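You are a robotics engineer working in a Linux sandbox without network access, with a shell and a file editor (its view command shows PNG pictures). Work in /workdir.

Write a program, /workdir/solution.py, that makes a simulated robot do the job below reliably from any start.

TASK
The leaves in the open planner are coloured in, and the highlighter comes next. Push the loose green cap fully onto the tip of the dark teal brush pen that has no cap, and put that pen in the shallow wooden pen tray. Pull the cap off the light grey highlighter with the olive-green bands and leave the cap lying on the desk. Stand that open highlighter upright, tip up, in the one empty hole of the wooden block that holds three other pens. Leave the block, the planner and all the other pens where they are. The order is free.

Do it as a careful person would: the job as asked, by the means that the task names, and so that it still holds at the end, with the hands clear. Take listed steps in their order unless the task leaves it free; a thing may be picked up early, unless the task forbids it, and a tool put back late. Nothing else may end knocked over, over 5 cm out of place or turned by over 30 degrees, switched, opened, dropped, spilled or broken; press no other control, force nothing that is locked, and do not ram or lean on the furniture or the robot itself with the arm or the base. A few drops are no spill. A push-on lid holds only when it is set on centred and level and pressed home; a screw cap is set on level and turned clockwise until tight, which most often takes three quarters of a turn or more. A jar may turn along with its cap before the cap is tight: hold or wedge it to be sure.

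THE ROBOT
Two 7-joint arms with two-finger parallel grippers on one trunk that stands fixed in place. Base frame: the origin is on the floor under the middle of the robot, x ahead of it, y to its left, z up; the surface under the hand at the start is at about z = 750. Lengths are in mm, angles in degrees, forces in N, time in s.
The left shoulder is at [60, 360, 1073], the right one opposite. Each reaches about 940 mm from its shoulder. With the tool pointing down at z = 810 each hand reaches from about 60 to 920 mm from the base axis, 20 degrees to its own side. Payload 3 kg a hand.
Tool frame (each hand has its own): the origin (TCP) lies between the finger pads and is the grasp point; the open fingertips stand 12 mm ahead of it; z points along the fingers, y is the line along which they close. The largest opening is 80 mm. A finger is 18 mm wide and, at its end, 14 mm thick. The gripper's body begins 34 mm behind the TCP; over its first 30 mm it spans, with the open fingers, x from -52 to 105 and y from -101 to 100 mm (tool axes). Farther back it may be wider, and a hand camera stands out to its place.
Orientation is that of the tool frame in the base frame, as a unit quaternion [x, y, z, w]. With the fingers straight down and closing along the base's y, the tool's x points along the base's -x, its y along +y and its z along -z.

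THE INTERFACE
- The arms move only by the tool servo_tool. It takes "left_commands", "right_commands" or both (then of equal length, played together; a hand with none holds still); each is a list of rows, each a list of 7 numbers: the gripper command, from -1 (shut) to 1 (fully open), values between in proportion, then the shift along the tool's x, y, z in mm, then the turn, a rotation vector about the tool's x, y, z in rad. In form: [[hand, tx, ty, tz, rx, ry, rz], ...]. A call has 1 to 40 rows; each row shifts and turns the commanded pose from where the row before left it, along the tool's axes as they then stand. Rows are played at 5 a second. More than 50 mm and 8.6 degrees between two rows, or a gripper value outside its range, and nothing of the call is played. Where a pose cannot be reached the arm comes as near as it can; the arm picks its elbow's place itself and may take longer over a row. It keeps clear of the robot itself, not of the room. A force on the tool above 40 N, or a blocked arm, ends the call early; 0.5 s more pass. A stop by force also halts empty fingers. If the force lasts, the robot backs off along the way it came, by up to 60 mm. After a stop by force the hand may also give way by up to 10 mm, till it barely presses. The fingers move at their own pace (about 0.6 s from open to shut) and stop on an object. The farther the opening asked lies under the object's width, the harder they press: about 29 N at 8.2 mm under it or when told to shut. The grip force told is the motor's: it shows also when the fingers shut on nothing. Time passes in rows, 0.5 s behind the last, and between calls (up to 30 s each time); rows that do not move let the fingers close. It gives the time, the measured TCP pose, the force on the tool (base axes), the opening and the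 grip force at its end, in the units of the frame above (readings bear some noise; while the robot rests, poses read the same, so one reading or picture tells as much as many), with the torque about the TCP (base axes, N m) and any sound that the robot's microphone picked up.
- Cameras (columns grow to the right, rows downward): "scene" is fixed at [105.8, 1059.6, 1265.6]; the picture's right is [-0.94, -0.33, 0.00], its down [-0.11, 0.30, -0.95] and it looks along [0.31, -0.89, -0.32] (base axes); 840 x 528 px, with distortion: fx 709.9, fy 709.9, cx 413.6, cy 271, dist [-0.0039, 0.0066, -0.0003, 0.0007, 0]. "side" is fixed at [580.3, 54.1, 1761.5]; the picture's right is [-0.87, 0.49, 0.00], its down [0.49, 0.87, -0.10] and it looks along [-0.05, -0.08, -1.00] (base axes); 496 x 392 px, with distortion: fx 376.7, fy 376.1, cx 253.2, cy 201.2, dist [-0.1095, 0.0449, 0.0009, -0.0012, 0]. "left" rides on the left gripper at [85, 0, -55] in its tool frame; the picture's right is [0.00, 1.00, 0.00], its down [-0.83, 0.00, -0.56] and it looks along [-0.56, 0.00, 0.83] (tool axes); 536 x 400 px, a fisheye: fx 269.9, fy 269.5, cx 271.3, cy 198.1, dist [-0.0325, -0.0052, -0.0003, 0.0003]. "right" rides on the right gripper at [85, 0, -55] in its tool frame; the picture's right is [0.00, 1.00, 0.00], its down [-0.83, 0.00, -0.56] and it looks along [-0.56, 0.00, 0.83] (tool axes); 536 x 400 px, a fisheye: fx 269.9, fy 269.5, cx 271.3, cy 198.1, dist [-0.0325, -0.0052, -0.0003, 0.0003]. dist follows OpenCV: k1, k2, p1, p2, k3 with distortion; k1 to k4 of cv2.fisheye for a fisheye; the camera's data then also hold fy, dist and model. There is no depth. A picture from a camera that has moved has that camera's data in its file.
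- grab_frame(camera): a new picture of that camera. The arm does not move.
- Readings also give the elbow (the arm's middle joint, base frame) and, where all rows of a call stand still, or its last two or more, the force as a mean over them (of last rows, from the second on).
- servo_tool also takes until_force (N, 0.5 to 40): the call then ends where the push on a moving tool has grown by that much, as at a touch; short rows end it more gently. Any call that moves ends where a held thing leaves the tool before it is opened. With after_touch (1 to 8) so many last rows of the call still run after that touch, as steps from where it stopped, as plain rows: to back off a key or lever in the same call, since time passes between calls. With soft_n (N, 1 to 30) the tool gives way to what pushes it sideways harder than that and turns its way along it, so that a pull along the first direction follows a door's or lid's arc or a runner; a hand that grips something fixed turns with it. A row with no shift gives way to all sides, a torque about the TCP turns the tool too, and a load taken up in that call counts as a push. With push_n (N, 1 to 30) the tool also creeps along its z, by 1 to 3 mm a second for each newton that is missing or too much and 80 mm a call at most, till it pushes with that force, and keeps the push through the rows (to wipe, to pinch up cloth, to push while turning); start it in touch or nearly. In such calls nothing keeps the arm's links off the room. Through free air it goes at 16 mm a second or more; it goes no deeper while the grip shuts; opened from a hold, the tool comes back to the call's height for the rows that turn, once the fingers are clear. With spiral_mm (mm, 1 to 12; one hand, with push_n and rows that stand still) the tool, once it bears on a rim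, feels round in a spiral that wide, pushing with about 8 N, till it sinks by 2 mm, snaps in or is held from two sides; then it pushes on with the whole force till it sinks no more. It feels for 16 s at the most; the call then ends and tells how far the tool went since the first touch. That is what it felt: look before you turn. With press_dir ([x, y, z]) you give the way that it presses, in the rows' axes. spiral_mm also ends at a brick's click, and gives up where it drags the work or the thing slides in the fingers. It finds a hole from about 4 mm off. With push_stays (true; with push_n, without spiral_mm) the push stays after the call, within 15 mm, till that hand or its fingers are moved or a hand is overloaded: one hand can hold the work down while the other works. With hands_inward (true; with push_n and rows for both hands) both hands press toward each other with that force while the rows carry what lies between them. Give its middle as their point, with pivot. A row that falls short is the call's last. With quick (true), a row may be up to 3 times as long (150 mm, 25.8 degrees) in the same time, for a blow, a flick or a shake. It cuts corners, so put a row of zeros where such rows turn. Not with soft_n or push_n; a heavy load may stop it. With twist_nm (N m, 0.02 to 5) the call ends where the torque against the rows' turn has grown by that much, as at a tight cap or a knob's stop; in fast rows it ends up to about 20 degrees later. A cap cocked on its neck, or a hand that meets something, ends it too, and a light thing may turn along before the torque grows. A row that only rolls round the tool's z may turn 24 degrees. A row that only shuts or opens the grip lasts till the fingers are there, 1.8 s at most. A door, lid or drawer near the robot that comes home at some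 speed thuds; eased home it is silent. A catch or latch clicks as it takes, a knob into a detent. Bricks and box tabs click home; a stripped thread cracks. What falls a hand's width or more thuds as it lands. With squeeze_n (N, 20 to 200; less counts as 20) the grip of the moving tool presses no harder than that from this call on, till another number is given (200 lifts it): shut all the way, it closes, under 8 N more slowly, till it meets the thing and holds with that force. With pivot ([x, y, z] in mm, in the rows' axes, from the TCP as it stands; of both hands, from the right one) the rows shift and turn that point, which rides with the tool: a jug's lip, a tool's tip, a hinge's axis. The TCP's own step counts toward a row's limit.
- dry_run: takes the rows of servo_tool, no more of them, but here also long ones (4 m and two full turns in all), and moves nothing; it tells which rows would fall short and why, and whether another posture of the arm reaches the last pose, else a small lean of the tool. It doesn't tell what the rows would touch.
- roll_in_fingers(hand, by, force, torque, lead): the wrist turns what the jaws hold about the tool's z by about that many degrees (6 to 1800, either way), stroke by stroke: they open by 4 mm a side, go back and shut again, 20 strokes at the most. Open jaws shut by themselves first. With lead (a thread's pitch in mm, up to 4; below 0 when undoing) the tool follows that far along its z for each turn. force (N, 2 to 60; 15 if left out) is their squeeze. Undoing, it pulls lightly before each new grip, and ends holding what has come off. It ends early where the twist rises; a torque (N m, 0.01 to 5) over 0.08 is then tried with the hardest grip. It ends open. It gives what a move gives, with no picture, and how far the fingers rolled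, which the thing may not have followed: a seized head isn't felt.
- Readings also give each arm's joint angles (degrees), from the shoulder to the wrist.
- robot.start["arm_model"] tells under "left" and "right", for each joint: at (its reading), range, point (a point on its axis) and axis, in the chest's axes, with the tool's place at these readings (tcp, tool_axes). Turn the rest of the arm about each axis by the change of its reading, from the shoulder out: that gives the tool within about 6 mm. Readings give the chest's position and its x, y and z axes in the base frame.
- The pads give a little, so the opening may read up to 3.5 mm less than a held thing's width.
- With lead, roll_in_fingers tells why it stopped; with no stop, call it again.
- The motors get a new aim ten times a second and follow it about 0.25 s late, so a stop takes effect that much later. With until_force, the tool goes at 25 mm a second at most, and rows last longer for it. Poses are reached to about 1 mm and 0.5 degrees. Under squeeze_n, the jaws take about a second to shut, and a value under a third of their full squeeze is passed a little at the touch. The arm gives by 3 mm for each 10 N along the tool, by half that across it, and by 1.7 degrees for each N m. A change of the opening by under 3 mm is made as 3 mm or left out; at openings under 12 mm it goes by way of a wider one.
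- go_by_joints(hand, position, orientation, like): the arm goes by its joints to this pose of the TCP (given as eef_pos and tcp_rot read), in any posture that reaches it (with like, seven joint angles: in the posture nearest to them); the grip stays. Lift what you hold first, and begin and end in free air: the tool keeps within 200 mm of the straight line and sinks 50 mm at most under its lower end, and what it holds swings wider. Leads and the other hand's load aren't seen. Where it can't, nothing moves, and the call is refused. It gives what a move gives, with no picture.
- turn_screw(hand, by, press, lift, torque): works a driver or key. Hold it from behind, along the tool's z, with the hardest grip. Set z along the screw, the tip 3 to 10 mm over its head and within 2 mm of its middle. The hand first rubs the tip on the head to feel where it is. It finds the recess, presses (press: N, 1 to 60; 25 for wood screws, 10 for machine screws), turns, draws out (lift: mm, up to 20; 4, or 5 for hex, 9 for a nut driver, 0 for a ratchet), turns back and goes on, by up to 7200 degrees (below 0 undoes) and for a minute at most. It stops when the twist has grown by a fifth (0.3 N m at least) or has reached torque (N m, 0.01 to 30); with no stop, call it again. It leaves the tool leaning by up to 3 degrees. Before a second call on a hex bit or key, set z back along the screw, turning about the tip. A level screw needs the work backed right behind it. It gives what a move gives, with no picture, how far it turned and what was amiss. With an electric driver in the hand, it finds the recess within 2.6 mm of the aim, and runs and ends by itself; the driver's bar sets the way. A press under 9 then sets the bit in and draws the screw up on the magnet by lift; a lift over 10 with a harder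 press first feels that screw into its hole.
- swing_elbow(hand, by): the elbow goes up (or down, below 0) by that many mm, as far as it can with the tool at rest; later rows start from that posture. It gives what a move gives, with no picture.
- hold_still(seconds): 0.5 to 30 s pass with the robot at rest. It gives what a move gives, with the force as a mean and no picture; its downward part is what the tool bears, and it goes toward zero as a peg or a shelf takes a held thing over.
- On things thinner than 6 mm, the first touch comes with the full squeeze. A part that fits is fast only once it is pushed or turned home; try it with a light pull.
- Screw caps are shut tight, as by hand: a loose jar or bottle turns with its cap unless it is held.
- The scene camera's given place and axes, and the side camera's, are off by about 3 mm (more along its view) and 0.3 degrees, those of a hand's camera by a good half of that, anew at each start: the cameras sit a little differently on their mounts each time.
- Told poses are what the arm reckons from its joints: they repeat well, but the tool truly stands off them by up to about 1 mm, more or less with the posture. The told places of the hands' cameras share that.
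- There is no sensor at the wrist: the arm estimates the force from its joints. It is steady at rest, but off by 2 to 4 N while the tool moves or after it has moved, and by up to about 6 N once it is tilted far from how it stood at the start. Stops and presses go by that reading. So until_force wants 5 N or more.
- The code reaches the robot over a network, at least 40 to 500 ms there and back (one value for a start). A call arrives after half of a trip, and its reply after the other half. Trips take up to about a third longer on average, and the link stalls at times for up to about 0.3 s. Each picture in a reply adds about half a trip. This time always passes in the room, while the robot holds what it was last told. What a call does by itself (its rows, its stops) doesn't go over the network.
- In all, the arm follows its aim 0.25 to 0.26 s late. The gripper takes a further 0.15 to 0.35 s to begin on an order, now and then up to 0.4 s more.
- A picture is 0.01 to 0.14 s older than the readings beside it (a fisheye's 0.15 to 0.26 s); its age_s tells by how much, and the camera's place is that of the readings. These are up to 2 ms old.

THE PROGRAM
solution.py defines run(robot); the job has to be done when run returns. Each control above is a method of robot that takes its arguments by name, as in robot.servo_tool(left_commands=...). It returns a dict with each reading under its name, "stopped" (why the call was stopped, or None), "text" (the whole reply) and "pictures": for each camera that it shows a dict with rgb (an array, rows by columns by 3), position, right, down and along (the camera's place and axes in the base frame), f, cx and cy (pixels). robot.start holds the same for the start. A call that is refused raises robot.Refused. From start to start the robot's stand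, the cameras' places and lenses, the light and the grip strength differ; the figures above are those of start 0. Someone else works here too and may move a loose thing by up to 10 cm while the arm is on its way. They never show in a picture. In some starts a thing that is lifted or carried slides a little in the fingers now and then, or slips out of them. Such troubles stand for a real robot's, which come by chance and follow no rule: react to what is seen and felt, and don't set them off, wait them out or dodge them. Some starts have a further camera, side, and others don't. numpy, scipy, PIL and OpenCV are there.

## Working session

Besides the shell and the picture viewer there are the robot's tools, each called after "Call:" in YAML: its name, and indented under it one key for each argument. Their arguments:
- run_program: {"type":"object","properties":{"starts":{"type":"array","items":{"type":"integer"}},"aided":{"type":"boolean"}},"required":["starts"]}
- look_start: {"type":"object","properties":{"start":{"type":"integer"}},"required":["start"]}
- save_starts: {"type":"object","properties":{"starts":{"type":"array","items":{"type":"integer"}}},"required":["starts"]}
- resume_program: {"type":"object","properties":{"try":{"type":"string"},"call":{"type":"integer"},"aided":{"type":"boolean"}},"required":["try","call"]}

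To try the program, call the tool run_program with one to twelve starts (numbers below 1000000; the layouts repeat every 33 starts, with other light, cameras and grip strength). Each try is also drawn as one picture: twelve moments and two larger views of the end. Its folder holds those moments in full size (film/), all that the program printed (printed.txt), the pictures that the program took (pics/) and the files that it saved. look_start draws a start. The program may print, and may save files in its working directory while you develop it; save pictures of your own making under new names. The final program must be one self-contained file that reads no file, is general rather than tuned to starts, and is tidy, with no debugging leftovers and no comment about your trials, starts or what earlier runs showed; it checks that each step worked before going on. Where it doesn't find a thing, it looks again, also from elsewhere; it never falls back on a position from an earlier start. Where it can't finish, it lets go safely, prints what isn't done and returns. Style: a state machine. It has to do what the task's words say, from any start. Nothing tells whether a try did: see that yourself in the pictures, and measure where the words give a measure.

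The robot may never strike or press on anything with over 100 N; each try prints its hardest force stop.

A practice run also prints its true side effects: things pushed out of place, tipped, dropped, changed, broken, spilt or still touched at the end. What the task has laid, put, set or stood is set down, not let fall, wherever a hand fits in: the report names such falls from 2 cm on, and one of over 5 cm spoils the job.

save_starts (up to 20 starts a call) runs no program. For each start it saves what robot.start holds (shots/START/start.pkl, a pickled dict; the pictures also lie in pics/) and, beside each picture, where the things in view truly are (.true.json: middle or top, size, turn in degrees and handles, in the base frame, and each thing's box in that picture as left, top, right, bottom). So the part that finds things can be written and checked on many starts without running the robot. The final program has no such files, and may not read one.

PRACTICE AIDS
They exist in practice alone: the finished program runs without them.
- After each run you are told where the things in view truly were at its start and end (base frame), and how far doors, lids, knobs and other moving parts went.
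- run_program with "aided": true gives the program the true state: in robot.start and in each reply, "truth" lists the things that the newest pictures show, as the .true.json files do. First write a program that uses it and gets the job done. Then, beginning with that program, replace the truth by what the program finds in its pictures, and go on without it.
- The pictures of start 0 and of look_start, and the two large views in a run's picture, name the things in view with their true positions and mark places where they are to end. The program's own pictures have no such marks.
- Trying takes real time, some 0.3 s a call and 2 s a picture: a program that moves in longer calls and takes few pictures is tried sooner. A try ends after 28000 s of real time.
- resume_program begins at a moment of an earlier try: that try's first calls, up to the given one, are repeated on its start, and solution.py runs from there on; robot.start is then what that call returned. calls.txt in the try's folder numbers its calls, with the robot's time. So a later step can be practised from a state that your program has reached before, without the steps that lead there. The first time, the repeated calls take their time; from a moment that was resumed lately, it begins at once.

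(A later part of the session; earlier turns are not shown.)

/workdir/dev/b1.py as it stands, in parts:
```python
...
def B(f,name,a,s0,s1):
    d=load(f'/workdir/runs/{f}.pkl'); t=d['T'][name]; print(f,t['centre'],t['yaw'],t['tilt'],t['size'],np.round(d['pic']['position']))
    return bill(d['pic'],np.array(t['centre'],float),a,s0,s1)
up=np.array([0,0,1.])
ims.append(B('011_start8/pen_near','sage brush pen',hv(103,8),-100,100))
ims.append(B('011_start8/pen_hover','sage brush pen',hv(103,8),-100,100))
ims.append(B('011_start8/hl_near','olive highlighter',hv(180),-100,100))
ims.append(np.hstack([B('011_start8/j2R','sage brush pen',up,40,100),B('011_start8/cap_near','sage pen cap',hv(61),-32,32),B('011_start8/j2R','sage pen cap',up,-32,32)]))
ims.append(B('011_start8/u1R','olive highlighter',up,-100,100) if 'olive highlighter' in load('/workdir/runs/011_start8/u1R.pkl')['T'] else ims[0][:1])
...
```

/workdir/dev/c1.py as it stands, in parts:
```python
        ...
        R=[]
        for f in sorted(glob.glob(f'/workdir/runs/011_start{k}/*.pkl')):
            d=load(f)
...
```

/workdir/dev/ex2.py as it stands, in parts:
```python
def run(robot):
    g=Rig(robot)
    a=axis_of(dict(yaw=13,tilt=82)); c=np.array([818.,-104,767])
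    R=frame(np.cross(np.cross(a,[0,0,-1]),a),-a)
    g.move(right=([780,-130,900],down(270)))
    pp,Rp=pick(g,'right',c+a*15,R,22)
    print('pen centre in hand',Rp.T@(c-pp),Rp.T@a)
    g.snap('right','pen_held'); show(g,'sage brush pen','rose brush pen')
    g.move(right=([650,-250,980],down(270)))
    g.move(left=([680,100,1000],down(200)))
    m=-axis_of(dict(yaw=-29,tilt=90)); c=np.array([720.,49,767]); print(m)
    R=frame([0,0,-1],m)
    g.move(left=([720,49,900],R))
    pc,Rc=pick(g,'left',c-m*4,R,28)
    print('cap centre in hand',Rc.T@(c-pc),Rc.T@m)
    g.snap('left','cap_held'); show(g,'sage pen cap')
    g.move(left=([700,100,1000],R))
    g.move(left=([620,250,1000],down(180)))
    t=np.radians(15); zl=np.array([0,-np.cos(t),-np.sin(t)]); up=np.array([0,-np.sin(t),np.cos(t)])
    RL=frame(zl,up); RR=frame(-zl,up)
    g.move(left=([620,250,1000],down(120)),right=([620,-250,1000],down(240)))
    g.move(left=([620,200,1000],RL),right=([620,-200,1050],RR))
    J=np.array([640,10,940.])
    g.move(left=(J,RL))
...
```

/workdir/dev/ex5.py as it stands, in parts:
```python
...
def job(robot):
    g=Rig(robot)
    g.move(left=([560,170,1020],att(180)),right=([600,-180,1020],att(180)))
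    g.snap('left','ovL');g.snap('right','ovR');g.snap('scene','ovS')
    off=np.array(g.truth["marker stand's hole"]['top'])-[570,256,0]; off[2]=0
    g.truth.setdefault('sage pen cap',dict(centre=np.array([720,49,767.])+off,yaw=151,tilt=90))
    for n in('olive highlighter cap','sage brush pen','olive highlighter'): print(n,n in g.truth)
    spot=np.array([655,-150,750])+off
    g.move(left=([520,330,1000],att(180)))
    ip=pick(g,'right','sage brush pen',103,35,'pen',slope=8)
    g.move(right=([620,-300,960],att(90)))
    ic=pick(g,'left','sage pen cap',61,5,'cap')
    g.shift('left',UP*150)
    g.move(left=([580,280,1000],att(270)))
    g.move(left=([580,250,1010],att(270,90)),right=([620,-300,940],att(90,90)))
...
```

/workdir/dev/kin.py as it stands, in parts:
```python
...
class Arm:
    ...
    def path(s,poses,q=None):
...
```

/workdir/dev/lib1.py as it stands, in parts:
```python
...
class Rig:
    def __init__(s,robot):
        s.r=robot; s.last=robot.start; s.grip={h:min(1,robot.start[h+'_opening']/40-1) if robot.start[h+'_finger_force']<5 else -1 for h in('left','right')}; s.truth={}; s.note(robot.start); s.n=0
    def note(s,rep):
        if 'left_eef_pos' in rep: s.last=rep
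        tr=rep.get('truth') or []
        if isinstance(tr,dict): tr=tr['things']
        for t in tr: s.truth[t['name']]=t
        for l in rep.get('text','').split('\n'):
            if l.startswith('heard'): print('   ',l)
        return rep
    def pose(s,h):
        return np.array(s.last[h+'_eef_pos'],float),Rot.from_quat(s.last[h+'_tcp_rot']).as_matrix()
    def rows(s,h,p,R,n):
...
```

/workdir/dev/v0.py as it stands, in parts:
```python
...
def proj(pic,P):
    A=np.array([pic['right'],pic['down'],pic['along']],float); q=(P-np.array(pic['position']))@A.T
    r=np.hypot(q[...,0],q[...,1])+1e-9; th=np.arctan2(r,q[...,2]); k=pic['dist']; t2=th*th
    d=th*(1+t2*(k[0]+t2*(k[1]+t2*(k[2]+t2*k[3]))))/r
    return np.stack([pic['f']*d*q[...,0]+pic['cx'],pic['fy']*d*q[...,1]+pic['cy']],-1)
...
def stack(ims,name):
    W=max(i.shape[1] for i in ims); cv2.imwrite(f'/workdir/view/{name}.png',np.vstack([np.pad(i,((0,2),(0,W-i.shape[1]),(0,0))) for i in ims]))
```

View /workdir/view/a.png

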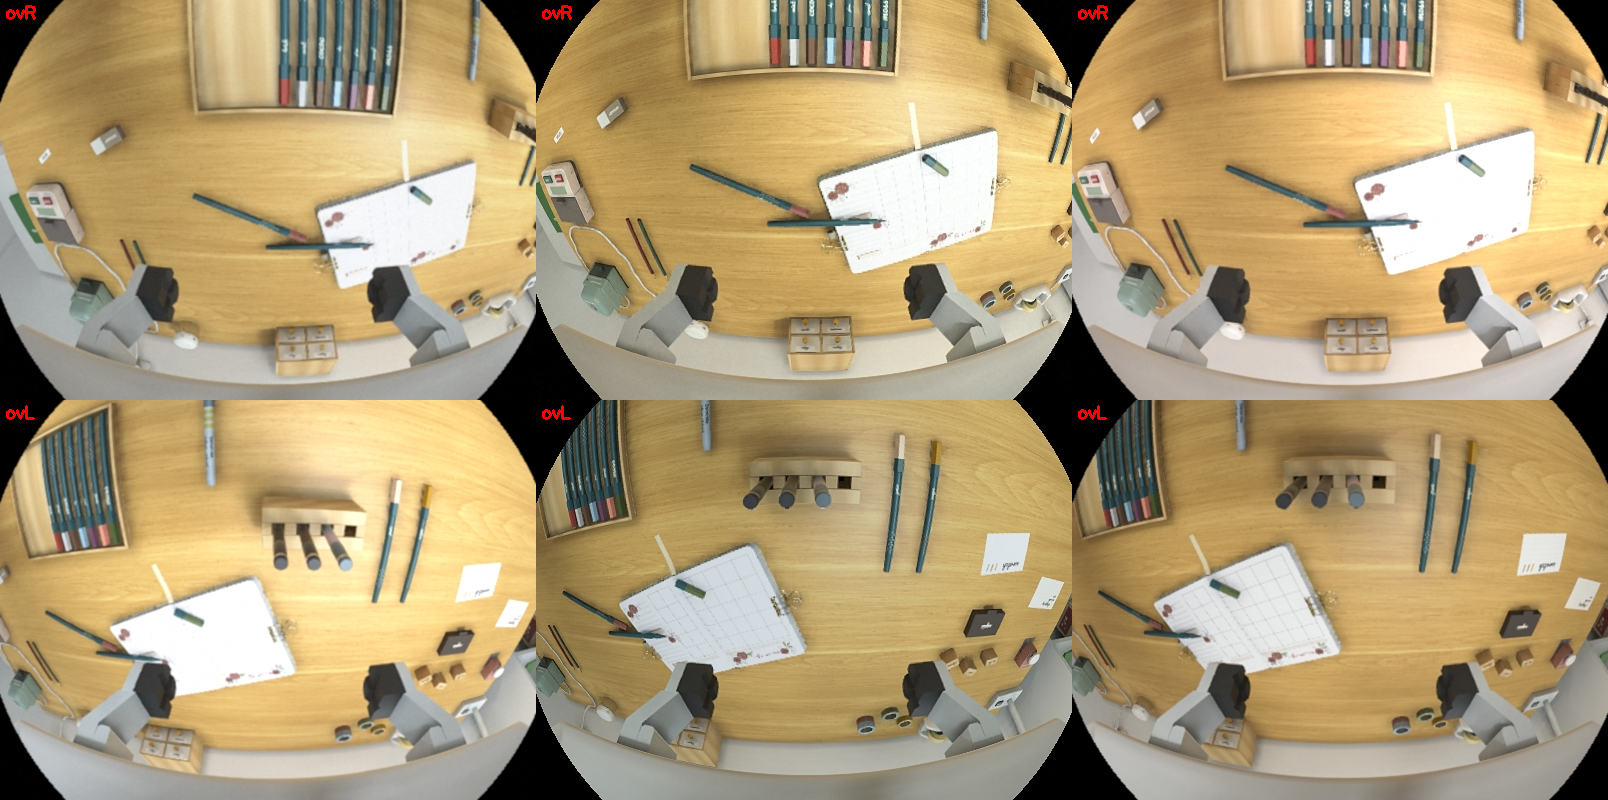

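```bash
mkdir -p /workdir/src; cd /workdir/src; cat > p0_head.py <<'E'
"""Cap the brush pen and lay it in the tray; uncap the highlighter and stand it in the block.

Lengths are in mm, angles in degrees, forces in N.
"""
from collections import namedtuple

import cv2
import numpy as np
from scipy.optimize import least_squares
from scipy.spatial.transform import Rotation

DESK = 750.0
UP = np.array([0.0, 0.0, 1.0])
SIDES = ("left", "right")


# ---------------------------------------------------------------- geometry

def unit(vector):
    return vector / (np.linalg.norm(vector, axis=-1, keepdims=True) + 1e-9)


def level(azimuth):
    """The level unit vector with this azimuth."""
    return np.array([np.cos(np.radians(azimuth)), np.sin(np.radians(azimuth)), 0.0])


def azimuth_of(vector):
    return np.degrees(np.arctan2(vector[1], vector[0]))


def wrap(angle):
    return (angle + 180.0) % 360.0 - 180.0


def turn(rotation_vector):
    return Rotation.from_rotvec(rotation_vector, degrees=True).as_matrix()


def attitude(heading, pitch=0.0, lean=0.0):
    """Axes with z down and x at the heading; pitch lifts x, lean rolls about the heading."""
    return Rotation.from_euler("ZXY", [heading, lean, -pitch], degrees=True).as_matrix() * [1, -1, -1]


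def angles_of(axes):
    """Heading, pitch and lean: the inverse of attitude()."""
    heading, lean, pitch = Rotation.from_matrix(axes * [1, -1, -1]).as_euler("ZXY", degrees=True)
    return np.array([heading, -pitch, lean])


class Pose:
    """A place and three axes, the columns of a matrix."""

    def __init__(self, place=(0.0, 0.0, 0.0), axes=np.eye(3)):
        self.place = np.array(place, float)
        self.axes = np.array(axes, float)

    def __mul__(self, other):
        return Pose(self.outer(other.place), self.axes @ other.axes)

    def inverse(self):
        return Pose(self.inner(np.zeros(3)), self.axes.T)

    def outer(self, points):
        return np.asarray(points) @ self.axes.T + self.place

    def inner(self, points):
        return (np.asarray(points) - self.place) @ self.axes

    def along(self, distance):
        """The point at this distance along the x axis."""
        return self.place + distance * self.axes[:, 0]

    def shifted(self, shift):
        return Pose(self.place + shift, self.axes)

    def nudged(self, change):
        """Shifted along and turned about its own axes."""
        return self * Pose(change[:3], turn(change[3:6]))

E
cat > p1_vision.py <<'E'

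# ---------------------------------------------------------------- pictures

# Middle and spread of each colour as (log R/G, log G/B, log brightness against the desk).
PAINTS = {
    "teal": ((-0.33, -0.06, -0.85), (0.17, 0.08, 0.45)),
    "green": ((-0.10, 0.33, -0.65), (0.07, 0.11, 0.45)),
    "grey": ((-0.02, -0.03, 0.00), (0.06, 0.09, 0.35)),
    "band": ((0.03, 0.50, -0.25), (0.05, 0.20, 0.40)),
    "slate": ((-0.05, -0.05, -0.50), (0.08, 0.09, 0.25)),
    "wood": ((0.21, 0.49, -0.05), (0.05, 0.11, 0.35)),
}
DESK_TINT = np.array([0.21, 0.48])


def hand_boxes(opening):
    """Boxes in the tool frame that hide what lies behind them: body, pads and finger links."""
    half = opening / 2
    boxes = [((-32, -100, -100), (31, 100, -36))]
    for low, high in (((-10, half, -11), (10, half + 16, 13)), ((-10, half + 9, -40), (11, half + 29, -5))):
        boxes += [(low, high), ((low[0], -high[1], low[2]), (high[0], -low[1], high[2]))]
    return np.array(boxes, float)


class View:
    """A picture from a hand's camera, with a map of how well each pixel matches each paint."""

    def __init__(self, side, picture, hands, openings):
        self.side, self.hands, self.openings = side, hands, openings
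        self.camera = Pose(picture["position"], np.transpose([picture[k] for k in ("right", "down", "along")]))
        self.focal = np.array([picture["f"], picture["fy"]])
        self.centre = np.array([picture["cx"], picture["cy"]])
        self.bend = np.r_[picture["dist"][3::-1], 1.0]
        self.rgb = cv2.GaussianBlur(np.asarray(picture["rgb"], np.float32), (0, 0), 0.7)
        self.maps = self._paint_maps()

    def _paint_maps(self):
        logs = np.log(self.rgb + 4)
        tone = np.dstack([-np.diff(logs, axis=2), logs.mean(axis=2)])
        desk = (np.abs(tone[..., :2] - DESK_TINT) < (0.17, 0.25)).all(axis=2) & (tone[..., 2] > 4)
        tone -= np.median(tone[desk], axis=0) - np.r_[DESK_TINT, 0] if desk.mean() > 0.02 else (0, 0, 4.8)
        maps = {name: 1 / (1 + ((((tone - middle) / spread) ** 2).sum(axis=2) / 5) ** 2)
                for name, (middle, spread) in PAINTS.items()}
        maps["dark"] = np.clip((-0.35 - tone[..., 2]) / 0.4, 0, 1)
        slope = np.sqrt(sum(cv2.Sobel(logs, -1, k, 1 - k, scale=0.125) ** 2 for k in (0, 1)).mean(axis=2))
        maps["edge"] = slope ** 2 / (slope ** 2 + 0.04 ** 2)
        self.tone = tone
        return {name: image.astype(np.float32) for name, image in maps.items()}

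    def project(self, points, camera=None):
        rays = (camera or self.camera).inner(points)
        aside = np.hypot(rays[..., :1], rays[..., 1:2]) + 1e-9
        angle = np.arctan2(aside, rays[..., 2:])
        return rays[..., :2] / aside * angle * np.polyval(self.bend, angle ** 2) * self.focal + self.centre

    def sees(self, points):
        """Which points lie in the picture and aren't hidden by a hand."""
        pixels = self.project(points)
        seen = ((pixels > 2) & (pixels < np.array(self.rgb.shape[1::-1]) - 3)).all(axis=-1)
        seen &= unit(self.camera.inner(points))[..., 2] > 0.52
        for side, hand in self.hands.items():
            eye = hand.inner(self.camera.place)
            rays = hand.inner(points) - eye + 1e-9
            for low, high in hand_boxes(self.openings[side]):
                first, second = (low - eye) / rays, (high - eye) / rays
                enter, leave = np.minimum(first, second).max(axis=-1), np.maximum(first, second).min(axis=-1)
                seen &= (enter > leave) | (enter > 1) | (leave < 0)
        return seen

    def pixel_size(self, point):
        return np.linalg.norm(point - self.camera.place) / self.focal[0]


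def sample(image, pixels):
    pixels = np.asarray(pixels, np.float32)
    return cv2.remap(image, pixels[..., 0], pixels[..., 1], cv2.INTER_LINEAR)


# ---------------------------------------------------------------- shapes
#
# A shape gives, in its own frame and for a camera at `eye`,
#   probes: groups of points that show a paint (weight above 0) or don't (below 0),
#   marks:  points on its outline, each with the direction across the outline.

Probe = namedtuple("Probe", "paint weight points")


class Rod:
    """A pen or a cap: a radius and paints along its x axis."""

    def __init__(self, name, profile, paints, roundness=0.01):
        self.name, self.profile, self.paints, self.roundness = name, profile, paints, roundness
        self.stations, self.radii = np.transpose(profile)
        self.rear, self.front = self.stations[[0, -1]]

    def capped(self, name, cap, middle):
        """This pen with the middle of a cap at the given station."""
        mouth = middle + cap.rear
        profile = [(s, r) for s, r in self.profile if s <= mouth] + [(s + middle + 0.01, r) for s, r in cap.profile]
        paints = [(a, min(b, mouth), paint) for a, b, paint in self.paints if a < mouth]
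        return Rod(name, profile, paints + [(a + middle, b + middle, paint) for a, b, paint in cap.paints], 0.03)

    def radius(self, station):
        return np.interp(station, self.stations, self.radii)

    def _surface(self, eye, stations, across, extra=0.0):
        """Points on the side that faces the eye; across runs from -1 to 1 between the outlines."""
        facing = unit(eye * [0, 1, 1])
        sideways = np.cross([1, 0, 0], facing)
        stations = np.asarray(stations, float)[:, None]
        radius = self.radius(stations) + extra
        return np.vstack([stations * [1, 0, 0] + radius * (k * sideways + np.sqrt(1 - k * k) * facing)
                          for k in across])

    def _end(self, eye, station, beyond=0.0):
        """Where the outline crosses the axis at an end: the far rim if the end's face shows."""
        outward = 1 if station == self.front else -1
        rim = self.radius(station) * (-1 if (eye[0] - station) * outward > 0 else 1)
        return np.array([[station + outward * beyond, 0, 0]]) + rim * unit(eye * [0, 1, 1])

    def probes(self, eye, pixel):
        margin = 0.8 + 1.2 * pixel
        groups = []
        for low, high, paint in self.paints:
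            count = int(np.clip((high - low) / 4, 2, 24))
            stations = low + (high - low) * (np.arange(count) + 0.5) / count
            weight = np.sqrt(high - low)
            groups.append(Probe(paint, weight, self._surface(eye, stations, (-0.5, 0, 0.5))))
            groups.append(Probe(paint, -0.7 * weight, self._surface(eye, stations, (-1, 1), margin)))
        for station, paint in ((self.rear, self.paints[0][2]), (self.front, self.paints[-1][2])):
            groups.append(Probe(paint, -3.0, np.vstack([self._end(eye, station, margin + k) for k in (0, 2, 5)])))
        outline = self._surface(eye, np.linspace(self.rear + 1, self.front - 1, 24), (-1, 1))
        groups.append(Probe("edge", 0.5 * sum(max(group.weight, 0) for group in groups), outline))
        return groups

    def marks(self, eye):
        stations = np.arange(self.rear + 2, self.front - 1, 1.5)
        stations = stations[np.abs(self.radius(stations + 1.5) - self.radius(stations - 1.5)) < 0.7]
        sides = self._surface(eye, stations, (-1, 1))
        rings = [a[1] for a, b in zip(self.paints, self.paints[1:]) if a[2] != b[2] and a[1] == b[0]]
        ends = [self._end(eye, self.rear), self._end(eye, self.front)]
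        crossings = np.vstack(2 * ends + [self._surface(eye, rings, (-0.3, 0, 0.3))])
        return np.vstack([sides, crossings]), np.vstack([unit(sides * [0, 1, 1]), [[1, 0, 0]] * len(crossings)])


PEN = Rod("brush pen",
          [(-89.5, 3.6), (-45, 4.8), (0, 5.15), (51, 5.15), (51.1, 4.3), (62, 4.3), (63.5, 4.55), (78, 2.6),
           (78.1, 2.2), (84, 1.4), (89.5, 0.2)],
          [(-89.5, -75, "teal"), (-75, 51, "teal"), (51, 78, "teal"), (78, 89.5, "dark")])
PEN_CAP = Rod("green cap", [(-24, 6.5), (22, 6.1), (24, 5.4)], [(-24, -7, "teal"), (-7, 24, "green")], 0.05)
MARKER = Rod("open highlighter",
             [(-62, 3.5), (-59, 4.9), (-52, 5.4), (38, 5.5), (38.1, 4.6), (45, 4.4), (53, 3), (53.1, 1.8), (62, 1.5)],
             [(-62, 9.5, "grey"), (9.5, 15, "band"), (15, 19, "grey"), (19, 24.5, "band"), (24.5, 28, "grey"),
              (28, 33.5, "band"), (33.5, 53, "grey"), (53, 62, "band")])
MARKER_CAP = Rod("highlighter's cap", [(-18, 5.5), (18, 5.4)], [(-18, 10, "slate"), (13.5, 18, "slate")])
CAPPED_PEN = PEN.capped("capped brush pen", PEN_CAP, 75)
CAPPED_MARKER = MARKER.capped("highlighter", MARKER_CAP, 56)


# ---------------------------------------------------------------- fitting shapes to pictures

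# A shape with a guess at its pose (in the base frame, or in the tool frame of `hand`) and the
# slack of that guess: shifts along and turns about the shape's own axes.
Guess = namedtuple("Guess", "shape pose slack hand", defaults=[None])
Sighting = namedtuple("Sighting", "view guess pose score points normals pixels weights")

CAMERA_SLACK = np.array([1.3, 1.3, 2.0, 0.2, 0.2, 0.2, 0.0])


def carrier(view, guess):
    return view.hands[guess.hand] if guess.hand else Pose()


def visible_probes(view, shape, pose):
    groups = shape.probes(pose.inner(view.camera.place), view.pixel_size(pose.place))
    seen = [view.sees(pose.outer(group.points)) for group in groups]
    groups = [Probe(g.paint, g.weight * mask.mean(), g.points[mask]) for g, mask in zip(groups, seen) if mask.any()]
    return groups


def match(view, groups, pose, changes):
    """For each change of the pose, how well the picture shows the probes: 1 at best."""
    turns = turn(changes[:, 3:6])
    total = np.zeros(len(changes))
    for group in groups:
        points = pose.outer(np.einsum("nij,kj->nki", turns, group.points) + changes[:, None, :3])
        total += group.weight * sample(view.maps[group.paint], view.project(points)).mean(axis=1)
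    return total / (sum(max(group.weight, 0) for group in groups) + 1e-6)


def settle(view, guess):
    """The pose near the guess that matches the picture best, by ever narrower random sampling."""
    random = np.random.default_rng(0)
    start = carrier(view, guess) * guess.pose
    slack = np.asarray(guess.slack, float) + 1e-3
    mean, spread = np.zeros(6), np.eye(6)
    for _ in range(12):
        groups = visible_probes(view, guess.shape, start.nudged(mean * slack))
        tries = random.multivariate_normal(mean, spread, 400)
        merit = match(view, groups, start, tries * slack) - 0.01 * (tries ** 2).sum(axis=1)
        best = tries[np.argsort(-merit)[:25]]
        mean, spread = best.mean(axis=0), 0.7 * np.cov(best.T) + 0.3 * spread
    return guess.pose.nudged(mean * slack)


def find_edges(view, shape, pose):
    """For each visible mark, the strongest edge near where the pose puts it."""
    points, across = shape.marks(pose.inner(view.camera.place))
    seen = view.sees(pose.outer(points))
    points, across = points[seen], across[seen]
    pixels = view.project(pose.outer(points))
    normals = unit(view.project(pose.outer(points + 0.1 * across)) - pixels)
    if not len(points):
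        return points, normals, pixels, np.zeros(0)
    steps = np.arange(-4.5, 4.6, 0.25)
    colours = sample(view.rgb, pixels[:, None] + steps[:, None] * normals[:, None])
    slope = np.linalg.norm(colours[:, 4:] - colours[:, :-4], axis=2)
    steps = steps[2:-2]
    peak = np.argmax(slope * np.exp(-(steps / 3.0) ** 2 / 2), axis=1)
    near = np.abs(steps - steps[peak, None]) <= 1.5
    strength = (slope * near).max(axis=1)
    crest = np.maximum(slope - 0.6 * strength[:, None], 0) * near + 1e-9
    offset = (crest * steps).sum(axis=1) / crest.sum(axis=1)
    return points, normals, pixels + offset[:, None] * normals, strength / (strength + 15)


def fuse(sightings, cameras_slip=True):
    """The poses that explain all the sightings at once, one for each shape."""
    guesses = {s.guess.shape: s.guess for s in sightings}
    slack = np.array([np.r_[g.slack, g.shape.roundness] for g in guesses.values()]
                     + [CAMERA_SLACK] * (len(SIDES) if cameras_slip else 0))

    def changes_of(x):
        return dict(zip([*guesses, *SIDES], x.reshape(slack.shape) * slack))

    def misfit(x):
        changes, parts = changes_of(x), [x]
        for s in sightings:
            change, guess = changes[s.guess.shape], guesses[s.guess.shape]
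            pose = carrier(s.view, guess) * guess.pose.nudged(change)
            camera = s.view.camera.nudged(changes.get(s.view.side, np.zeros(6)))
            pixels = s.view.project(pose.outer(s.points * (1 + change[6] * np.array([0, 1, 1]))), camera)
            off = ((pixels - s.pixels) * s.normals).sum(axis=1)
            parts.append(s.weights * np.sign(off) * np.sqrt(softness ** 2 * np.log1p((off / softness) ** 2)) / 0.7)
        return np.concatenate(parts)

    x = np.zeros(slack.size)
    for softness in (6.0, 0.7):
        x = least_squares(misfit, x, max_nfev=15).x
    return {shape: guess.pose.nudged(changes_of(x)[shape]) for shape, guess in guesses.items()}


def sight(view, guess):
    """Look for a shape near a guess in one picture."""
    free = np.asarray(guess.slack) > 0
    loose = guess._replace(slack=np.hypot(guess.slack, [1.5, 1.5, 1.5, 0, 0.2, 0.2]))
    pose = settle(view, loose)
    for _ in range(2):
        edges = find_edges(view, guess.shape, carrier(view, guess) * pose)
        near = loose._replace(pose=pose, slack=np.minimum(loose.slack, 3))
        pose = fuse([Sighting(view, near, pose, 0, *edges)], cameras_slip=False)[guess.shape]
    placed = carrier(view, guess) * pose
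    score = match(view, visible_probes(view, guess.shape, placed), placed, np.zeros((1, 6)))[0]
    return Sighting(view, guess, pose, score, *edges)
E
cat > ../dev/t0.py <<'E'
import sys,pickle,glob,time,json,os
src=''.join(open(f'/workdir/src/{p}.py').read() for p in('p0_head','p1_vision','p2_find') if os.path.exists(f'/workdir/src/{p}.py'))
exec(compile(src,'src','exec'))
np.set_printoptions(precision=2,suppress=True,linewidth=170)
def load(f):
    d=pickle.load(open(f if f[0]=='/' else f'/workdir/runs/{f}.pkl','rb')); t=d.get('truth') or []
    if isinstance(t,dict): t=t['things']
    st=d['state']; hands={s:Pose(st[s+'_eef_pos'],Rotation.from_quat(st[s+'_tcp_rot']).as_matrix()) for s in SIDES}
    side=d.get('cam') or min(SIDES,key=lambda s:np.linalg.norm(hands[s].place-d['pic']['position']))
    v=View(side,d['pic'],hands,{s:st[s+'_opening'] for s in SIDES}); v.T={x['name']:x for x in t}; v.raw=d['pic']['rgb']; v.name=f
    return v
def draw(v,sights,sc=3,pad=14,box=None,text=''):
    P=np.vstack([s.pixels for s in sights if len(s.pixels)] or [np.array([[200,200.],[300,300]])])
    x0,y0=np.maximum(P.min(0)-pad,0).astype(int); x1,y1=(P.max(0)+pad).astype(int)
    if box: x0,y0,x1,y1=box
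    im=cv2.resize(np.ascontiguousarray(v.raw[y0:y1,x0:x1,::-1]),None,fx=sc,fy=sc,interpolation=cv2.INTER_CUBIC)
    im=(255*(im/255.)**0.75).astype(np.uint8)
    for s in sights:
        Q=v.project((carrier(v,s.guess)*s.pose).outer(s.points))
        for q,p in zip(Q,s.pixels):
            cv2.circle(im,tuple(int(k) for k in (p-[x0,y0]+.5)*sc),1,(0,255,255),-1)
            cv2.circle(im,tuple(int(k) for k in (q-[x0,y0]+.5)*sc),1,(0,0,255),-1)
    cv2.putText(im,text,(2,12),0,0.4,(255,0,255),1)
    return im
def tile(ims,name,W=1700):
    rows=[[]];w=0
    for i in ims:
        if w+i.shape[1]>W and rows[-1]: rows.append([]);w=0
        rows[-1].append(i);w+=i.shape[1]+2
    R=[]
    for r in rows:
        H=max(i.shape[0] for i in r); x=np.hstack([np.pad(i,((0,H-i.shape[0]+2),(0,2),(0,0))) for i in r]); R.append(x)
    W=max(r.shape[1] for r in R); cv2.imwrite(f'/workdir/view/{name}.png',np.vstack([np.pad(r,((0,0),(0,W-r.shape[1]),(0,0))) for r in R]))
LIE=(5,5,5,0,4,5); HELD=(5,0.8,3,0,5,0.5)
def cases(k):
    r=f'011_start{k}/'
    out=[]
    def lying(f,shape,name,az,sl=0):
        v=load(r+f)
        if name in v.T: out.append((v,Guess(shape,Pose(v.T[name]['centre'],attitude(az,sl)),LIE)))
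    def held(f,*items):
        v=load(r+f)
        for shape,hand,x,z in items: out.append((v,Guess(shape,Pose((x,0,z)),HELD,hand)))
    for f in('pen_far','pen_near','ovR'): lying(f,PEN,'sage brush pen',106,8)
    for f in('cap_far','cap_near'): lying(f,PEN_CAP,'sage pen cap',61)
    for f in('hl_far','hl_near'): lying(f,CAPPED_MARKER,'olive highlighter',180)
    lying('lay1',MARKER_CAP,'olive highlighter cap',180)
    lying('tray3',CAPPED_PEN,'sage brush pen',180)
    P=(PEN,'right',-35,6);C=(PEN_CAP,'left',-5,8);M=(CAPPED_MARKER,'left',-18,6);O=(MARKER,'left',-18,6)
    held('pen_held',P);held('cap_held',C);held('hl_held',M)
    for f in('j0L','j0R','j1R','j2R','j2L'): held(f,P,C)
    held('j5R',(CAPPED_PEN,'right',-35,6));held('tray2',(CAPPED_PEN,'right',-35,6))
    held('u0L',M);held('u0R',M);held('b0L',O);held('b2L',O);held('b2R',O);held('lay0',(MARKER_CAP,'right',0,4))
    return out
E
cat > ../dev/t1.py <<'E'
from t0 import *
k=int(sys.argv[1]);ims=[]
for v,g in cases(k):
    t=time.time();s=sight(v,g);d=g.pose.inverse()*s.pose
    print(v.name[10:].ljust(12),g.shape.name[:12].ljust(12),round(s.score,2),len(s.points),d.place,Rotation.from_matrix(d.axes).as_rotvec(degrees=True)[1:],round(time.time()-t,1))
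    ims.append(draw(v,[s],sc=2,text=v.name.split('/')[1]))
tile(ims,'a')
E
cd ../dev; python3 t1.py 7
```

```text
/pen_far     brush pen    0.8 231 [-0.45  1.65  3.5 ] [-0.35  8.02] 0.3
/pen_near    brush pen    0.81 233 [-1.18  2.12  2.51] [0.08 7.76] 0.4
/ovR         brush pen    0.74 235 [-1.1  -1.28 -0.89] [2.13 5.95] 0.3
/cap_far     green cap    0.87 67 [-0.66  1.29  1.38] [-2.56  0.29] 0.2
/cap_near    green cap    0.89 67 [-0.44 -0.01  3.06] [2.85 0.21] 0.2
/hl_far      highlighter  0.82 201 [1.96 0.25 6.3 ] [ 3.66 -0.11] 0.4
/hl_near     highlighter  0.84 201 [1.42 0.01 4.17] [ 2.75 -0.22] 0.4
/lay1        highlighter' 0.82 48 [ 0.77  1.3  -3.36] [1.   0.21] 0.2
/tray3       capped brush 0.92 194 [ 6.35  0.5  -2.07] [-7.48  0.17] 0.3
/pen_held    brush pen    0.78 171 [-1.13  2.21  4.07] [3.83 0.21] 0.2
/cap_held    green cap    0.79 45 [-0.16  0.54  1.07] [2.4  0.02] 0.1
/hl_held     highlighter  0.87 170 [1.05 0.86 2.07] [-0.03 -0.24] 0.3
/j0L         brush pen    0.34 216 [-2.01 -2.24  1.74] [-2.23  0.35] 0.3
/j0L         green cap    0.52 43 [1.45 1.93 2.05] [2.62 0.29] 0.1
/j0R         brush pen    0.66 140 [-2.3   2.64  0.06] [-0.14  0.  ] 0.2
/j0R         green cap    0.0 0 [ 7.74 -0.04 -0.54] [ 0.88 -0.15] 0.1
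/j1R         brush pen    0.66 141 [-1.95  2.46  0.23] [0.47 0.1 ] 0.2
/j1R         green cap    0.85 31 [ 0.77 -2.62  2.58] [ 0.47 -0.07] 0.2
/j2R         brush pen    0.56 149 [-1.    2.5   0.93] [2.31 0.04] 0.2
/j2R         green cap    0.89 37 [ 2.47 -3.26  2.05] [ 3.32 -0.49] 0.1
/j2L         brush pen    0.35 77 [ 3.19 -1.72 -3.15] [-2.37 -0.17] 0.2
/j2L         green cap    0.62 43 [1.78 1.61 1.39] [3.05 0.65] 0.1
/j5R         capped brush 0.64 157 [ 0.66  2.47 -3.16] [0.31 0.25] 0.2
/tray2       capped brush 0.79 175 [0.57 1.01 1.28] [ 1.4  -0.23] 0.2
/u0L         highlighter  0.69 154 [2.34 2.28 3.85] [ 2.71 -0.29] 0.3
/u0R         highlighter  0.41 183 [ 1.41 -2.44  0.87] [-0.86 -0.32] 0.3
/b0L         open highlig 0.49 137 [3.99 2.07 0.56] [-1.59 -0.2 ] 0.3
/b2L         open highlig 0.56 138 [4.47 2.37 0.74] [-0.01 -0.34] 0.3
/b2R         open highlig 0.5 144 [-0.    0.69  0.79] [0.26 0.02] 0.3
/lay0        highlighter' 0.62 31 [ 3.03  2.17 -2.76] [2.34 0.76] 0.1
```

View /workdir/view/a.png

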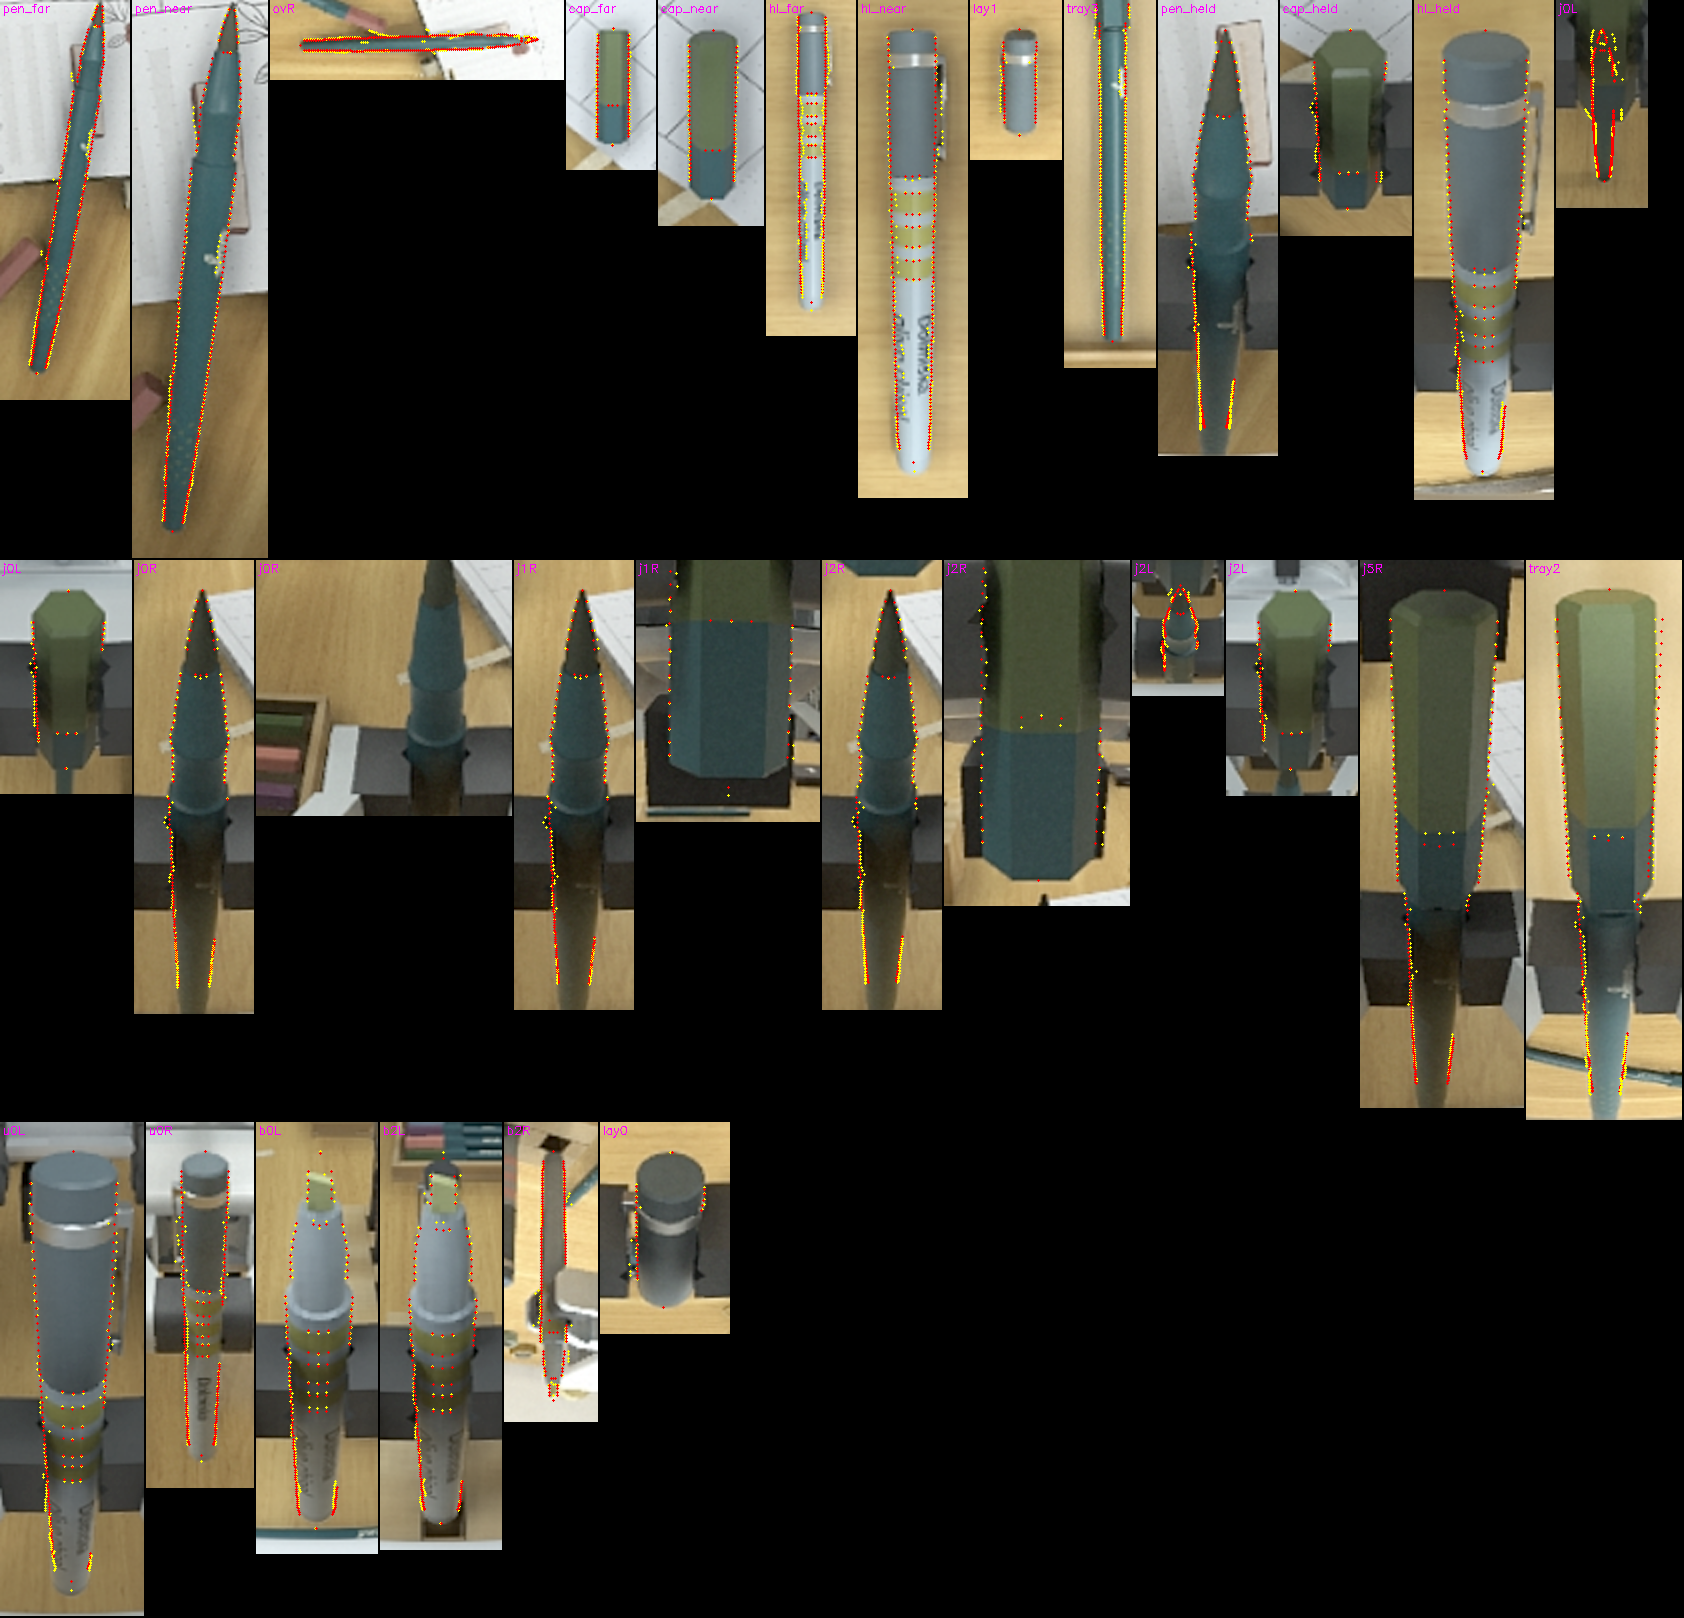

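```bash
cd /workdir/src; python3 - <<'E'
s=open('p1_vision.py').read()
a=s.index("    def _end(self"); b=s.index("    def probes(self")
s=s[:a]+'''    def _end(self, eye, outward, beyond=0.0):
        """Where the outline crosses the axis at the rear (outward -1) or the front (1)."""
        stations, rims = np.tile(self.stations, 2), np.r_[self.radii, -self.radii]
        last = np.argmax(outward * np.arctan2(stations - eye[0], np.hypot(*eye[1:]) - rims))
        return np.array([[stations[last] + outward * beyond, 0, 0]]) + rims[last] * unit(eye * [0, 1, 1])

'''+s[b:]
s=s.replace("for station, paint in ((self.rear, self.paints[0][2]), (self.front, self.paints[-1][2])):","for outward, paint in ((-1, self.paints[0][2]), (1, self.paints[-1][2])):").replace("self._end(eye, station, margin + k)","self._end(eye, outward, margin + k)").replace("[self._end(eye, self.rear), self._end(eye, self.front)]","[self._end(eye, -1), self._end(eye, 1)]")
open('p1_vision.py','w').write(s)
E
cd ../dev; cat > t2.py <<'E'
from t0 import *
S={}
for k in(6,7,8,10):
    for v,g in cases(k):
        f=v.name.split('/')[1]
        if f in('j0L','j2L','u0R') or (f=='j0R' and g.shape is PEN_CAP): continue
        s=sight(v,g);P=carrier(v,g)*s.pose;eye=P.inner(v.camera.place)
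        for lo,hi,paint in g.shape.paints:
            st=np.arange(lo+1.5,hi-1.4,1.0)
            if g.hand and v.side==g.hand: st=st[st+s.pose.place[0]>9]
            if not len(st): continue
            Q=P.outer(g.shape._surface(eye,st,(-.6,-.3,0,.3,.6)));Q=Q[v.sees(Q)]
            if len(Q):
                t=sample(v.tone.astype(np.float32),v.project(Q)[None])[0]; t=t[np.random.choice(len(t),60)]
                S.setdefault(paint,[]).append((bool(g.hand),t))
pickle.dump(S,open('/tmp/S.pkl','wb'))
col=dict(teal=(160,160,0),green=(0,140,0),grey=(255,0,255),band=(0,200,220),slate=(255,0,0),dark=(0,0,0))
ims=[]
for held in(0,1):
  for (i,j,r) in((0,1,(-.7,.4,-.4,1.0)),(0,2,(-.7,.4,-2,.7))):
    im=np.full((420,420,3),255,np.uint8);f=lambda a,b:(int((a-r[0])/(r[1]-r[0])*420),int(420-(b-r[2])/(r[3]-r[2])*420))
    for g in np.arange(-2,1.01,.2):
        cv2.line(im,f(g,-5),f(g,5),(200,)*3 if abs(g)>.01 else (90,)*3);cv2.line(im,f(-5,g),f(5,g),(200,)*3 if abs(g)>.01 else (90,)*3)
    for n,L in S.items():
        for h,t in L:
            if h==held:
                for p in t: cv2.circle(im,f(p[i],p[j]),0,col[n])
    ims.append(im)
tile(ims,'a')
for n,L in S.items():
    for held in(0,1):
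        T=[t for h,t in L if h==held]
        if T: T=np.vstack(T); print(n,held,np.percentile(T,[5,50,95],axis=0).T.round(2).tolist())
E
python3 t2.py
```

```text
teal 0 [[-0.49, -0.34, -0.11], [-0.11, -0.06, 0.1], [-0.82, -0.5, -0.15]]
teal 1 [[-0.55, -0.32, -0.04], [-0.1, -0.02, 0.19], [-1.68, -1.07, -0.7]]
dark 0 [[-0.08, -0.06, 0.0], [-0.03, 0.05, 0.13], [-0.47, -0.31, 0.15]]
dark 1 [[-0.07, -0.04, -0.0], [0.13, 0.18, 0.25], [-1.34, -1.12, -0.56]]
green 0 [[-0.13, -0.11, -0.08], [0.21, 0.32, 0.41], [-0.47, -0.33, -0.03]]
green 1 [[-0.14, -0.09, -0.02], [0.22, 0.4, 0.5], [-1.33, -0.88, -0.41]]
grey 0 [[-0.07, -0.05, -0.02], [-0.04, -0.0, 0.09], [-0.05, 0.11, 0.3]]
grey 1 [[-0.09, -0.07, 0.07], [-0.07, -0.02, 0.17], [-0.87, -0.35, 0.07]]
band 0 [[0.02, 0.03, 0.05], [0.43, 0.53, 0.65], [-0.28, -0.15, -0.02]]
band 1 [[-0.06, 0.02, 0.1], [0.06, 0.53, 0.67], [-1.0, -0.53, 0.1]]
slate 0 [[-0.12, -0.11, -0.06], [-0.05, -0.03, 0.01], [-0.54, -0.32, -0.06]]
slate 1 [[-0.15, -0.12, -0.05], [-0.09, -0.05, 0.01], [-1.13, -0.53, -0.18]]
```

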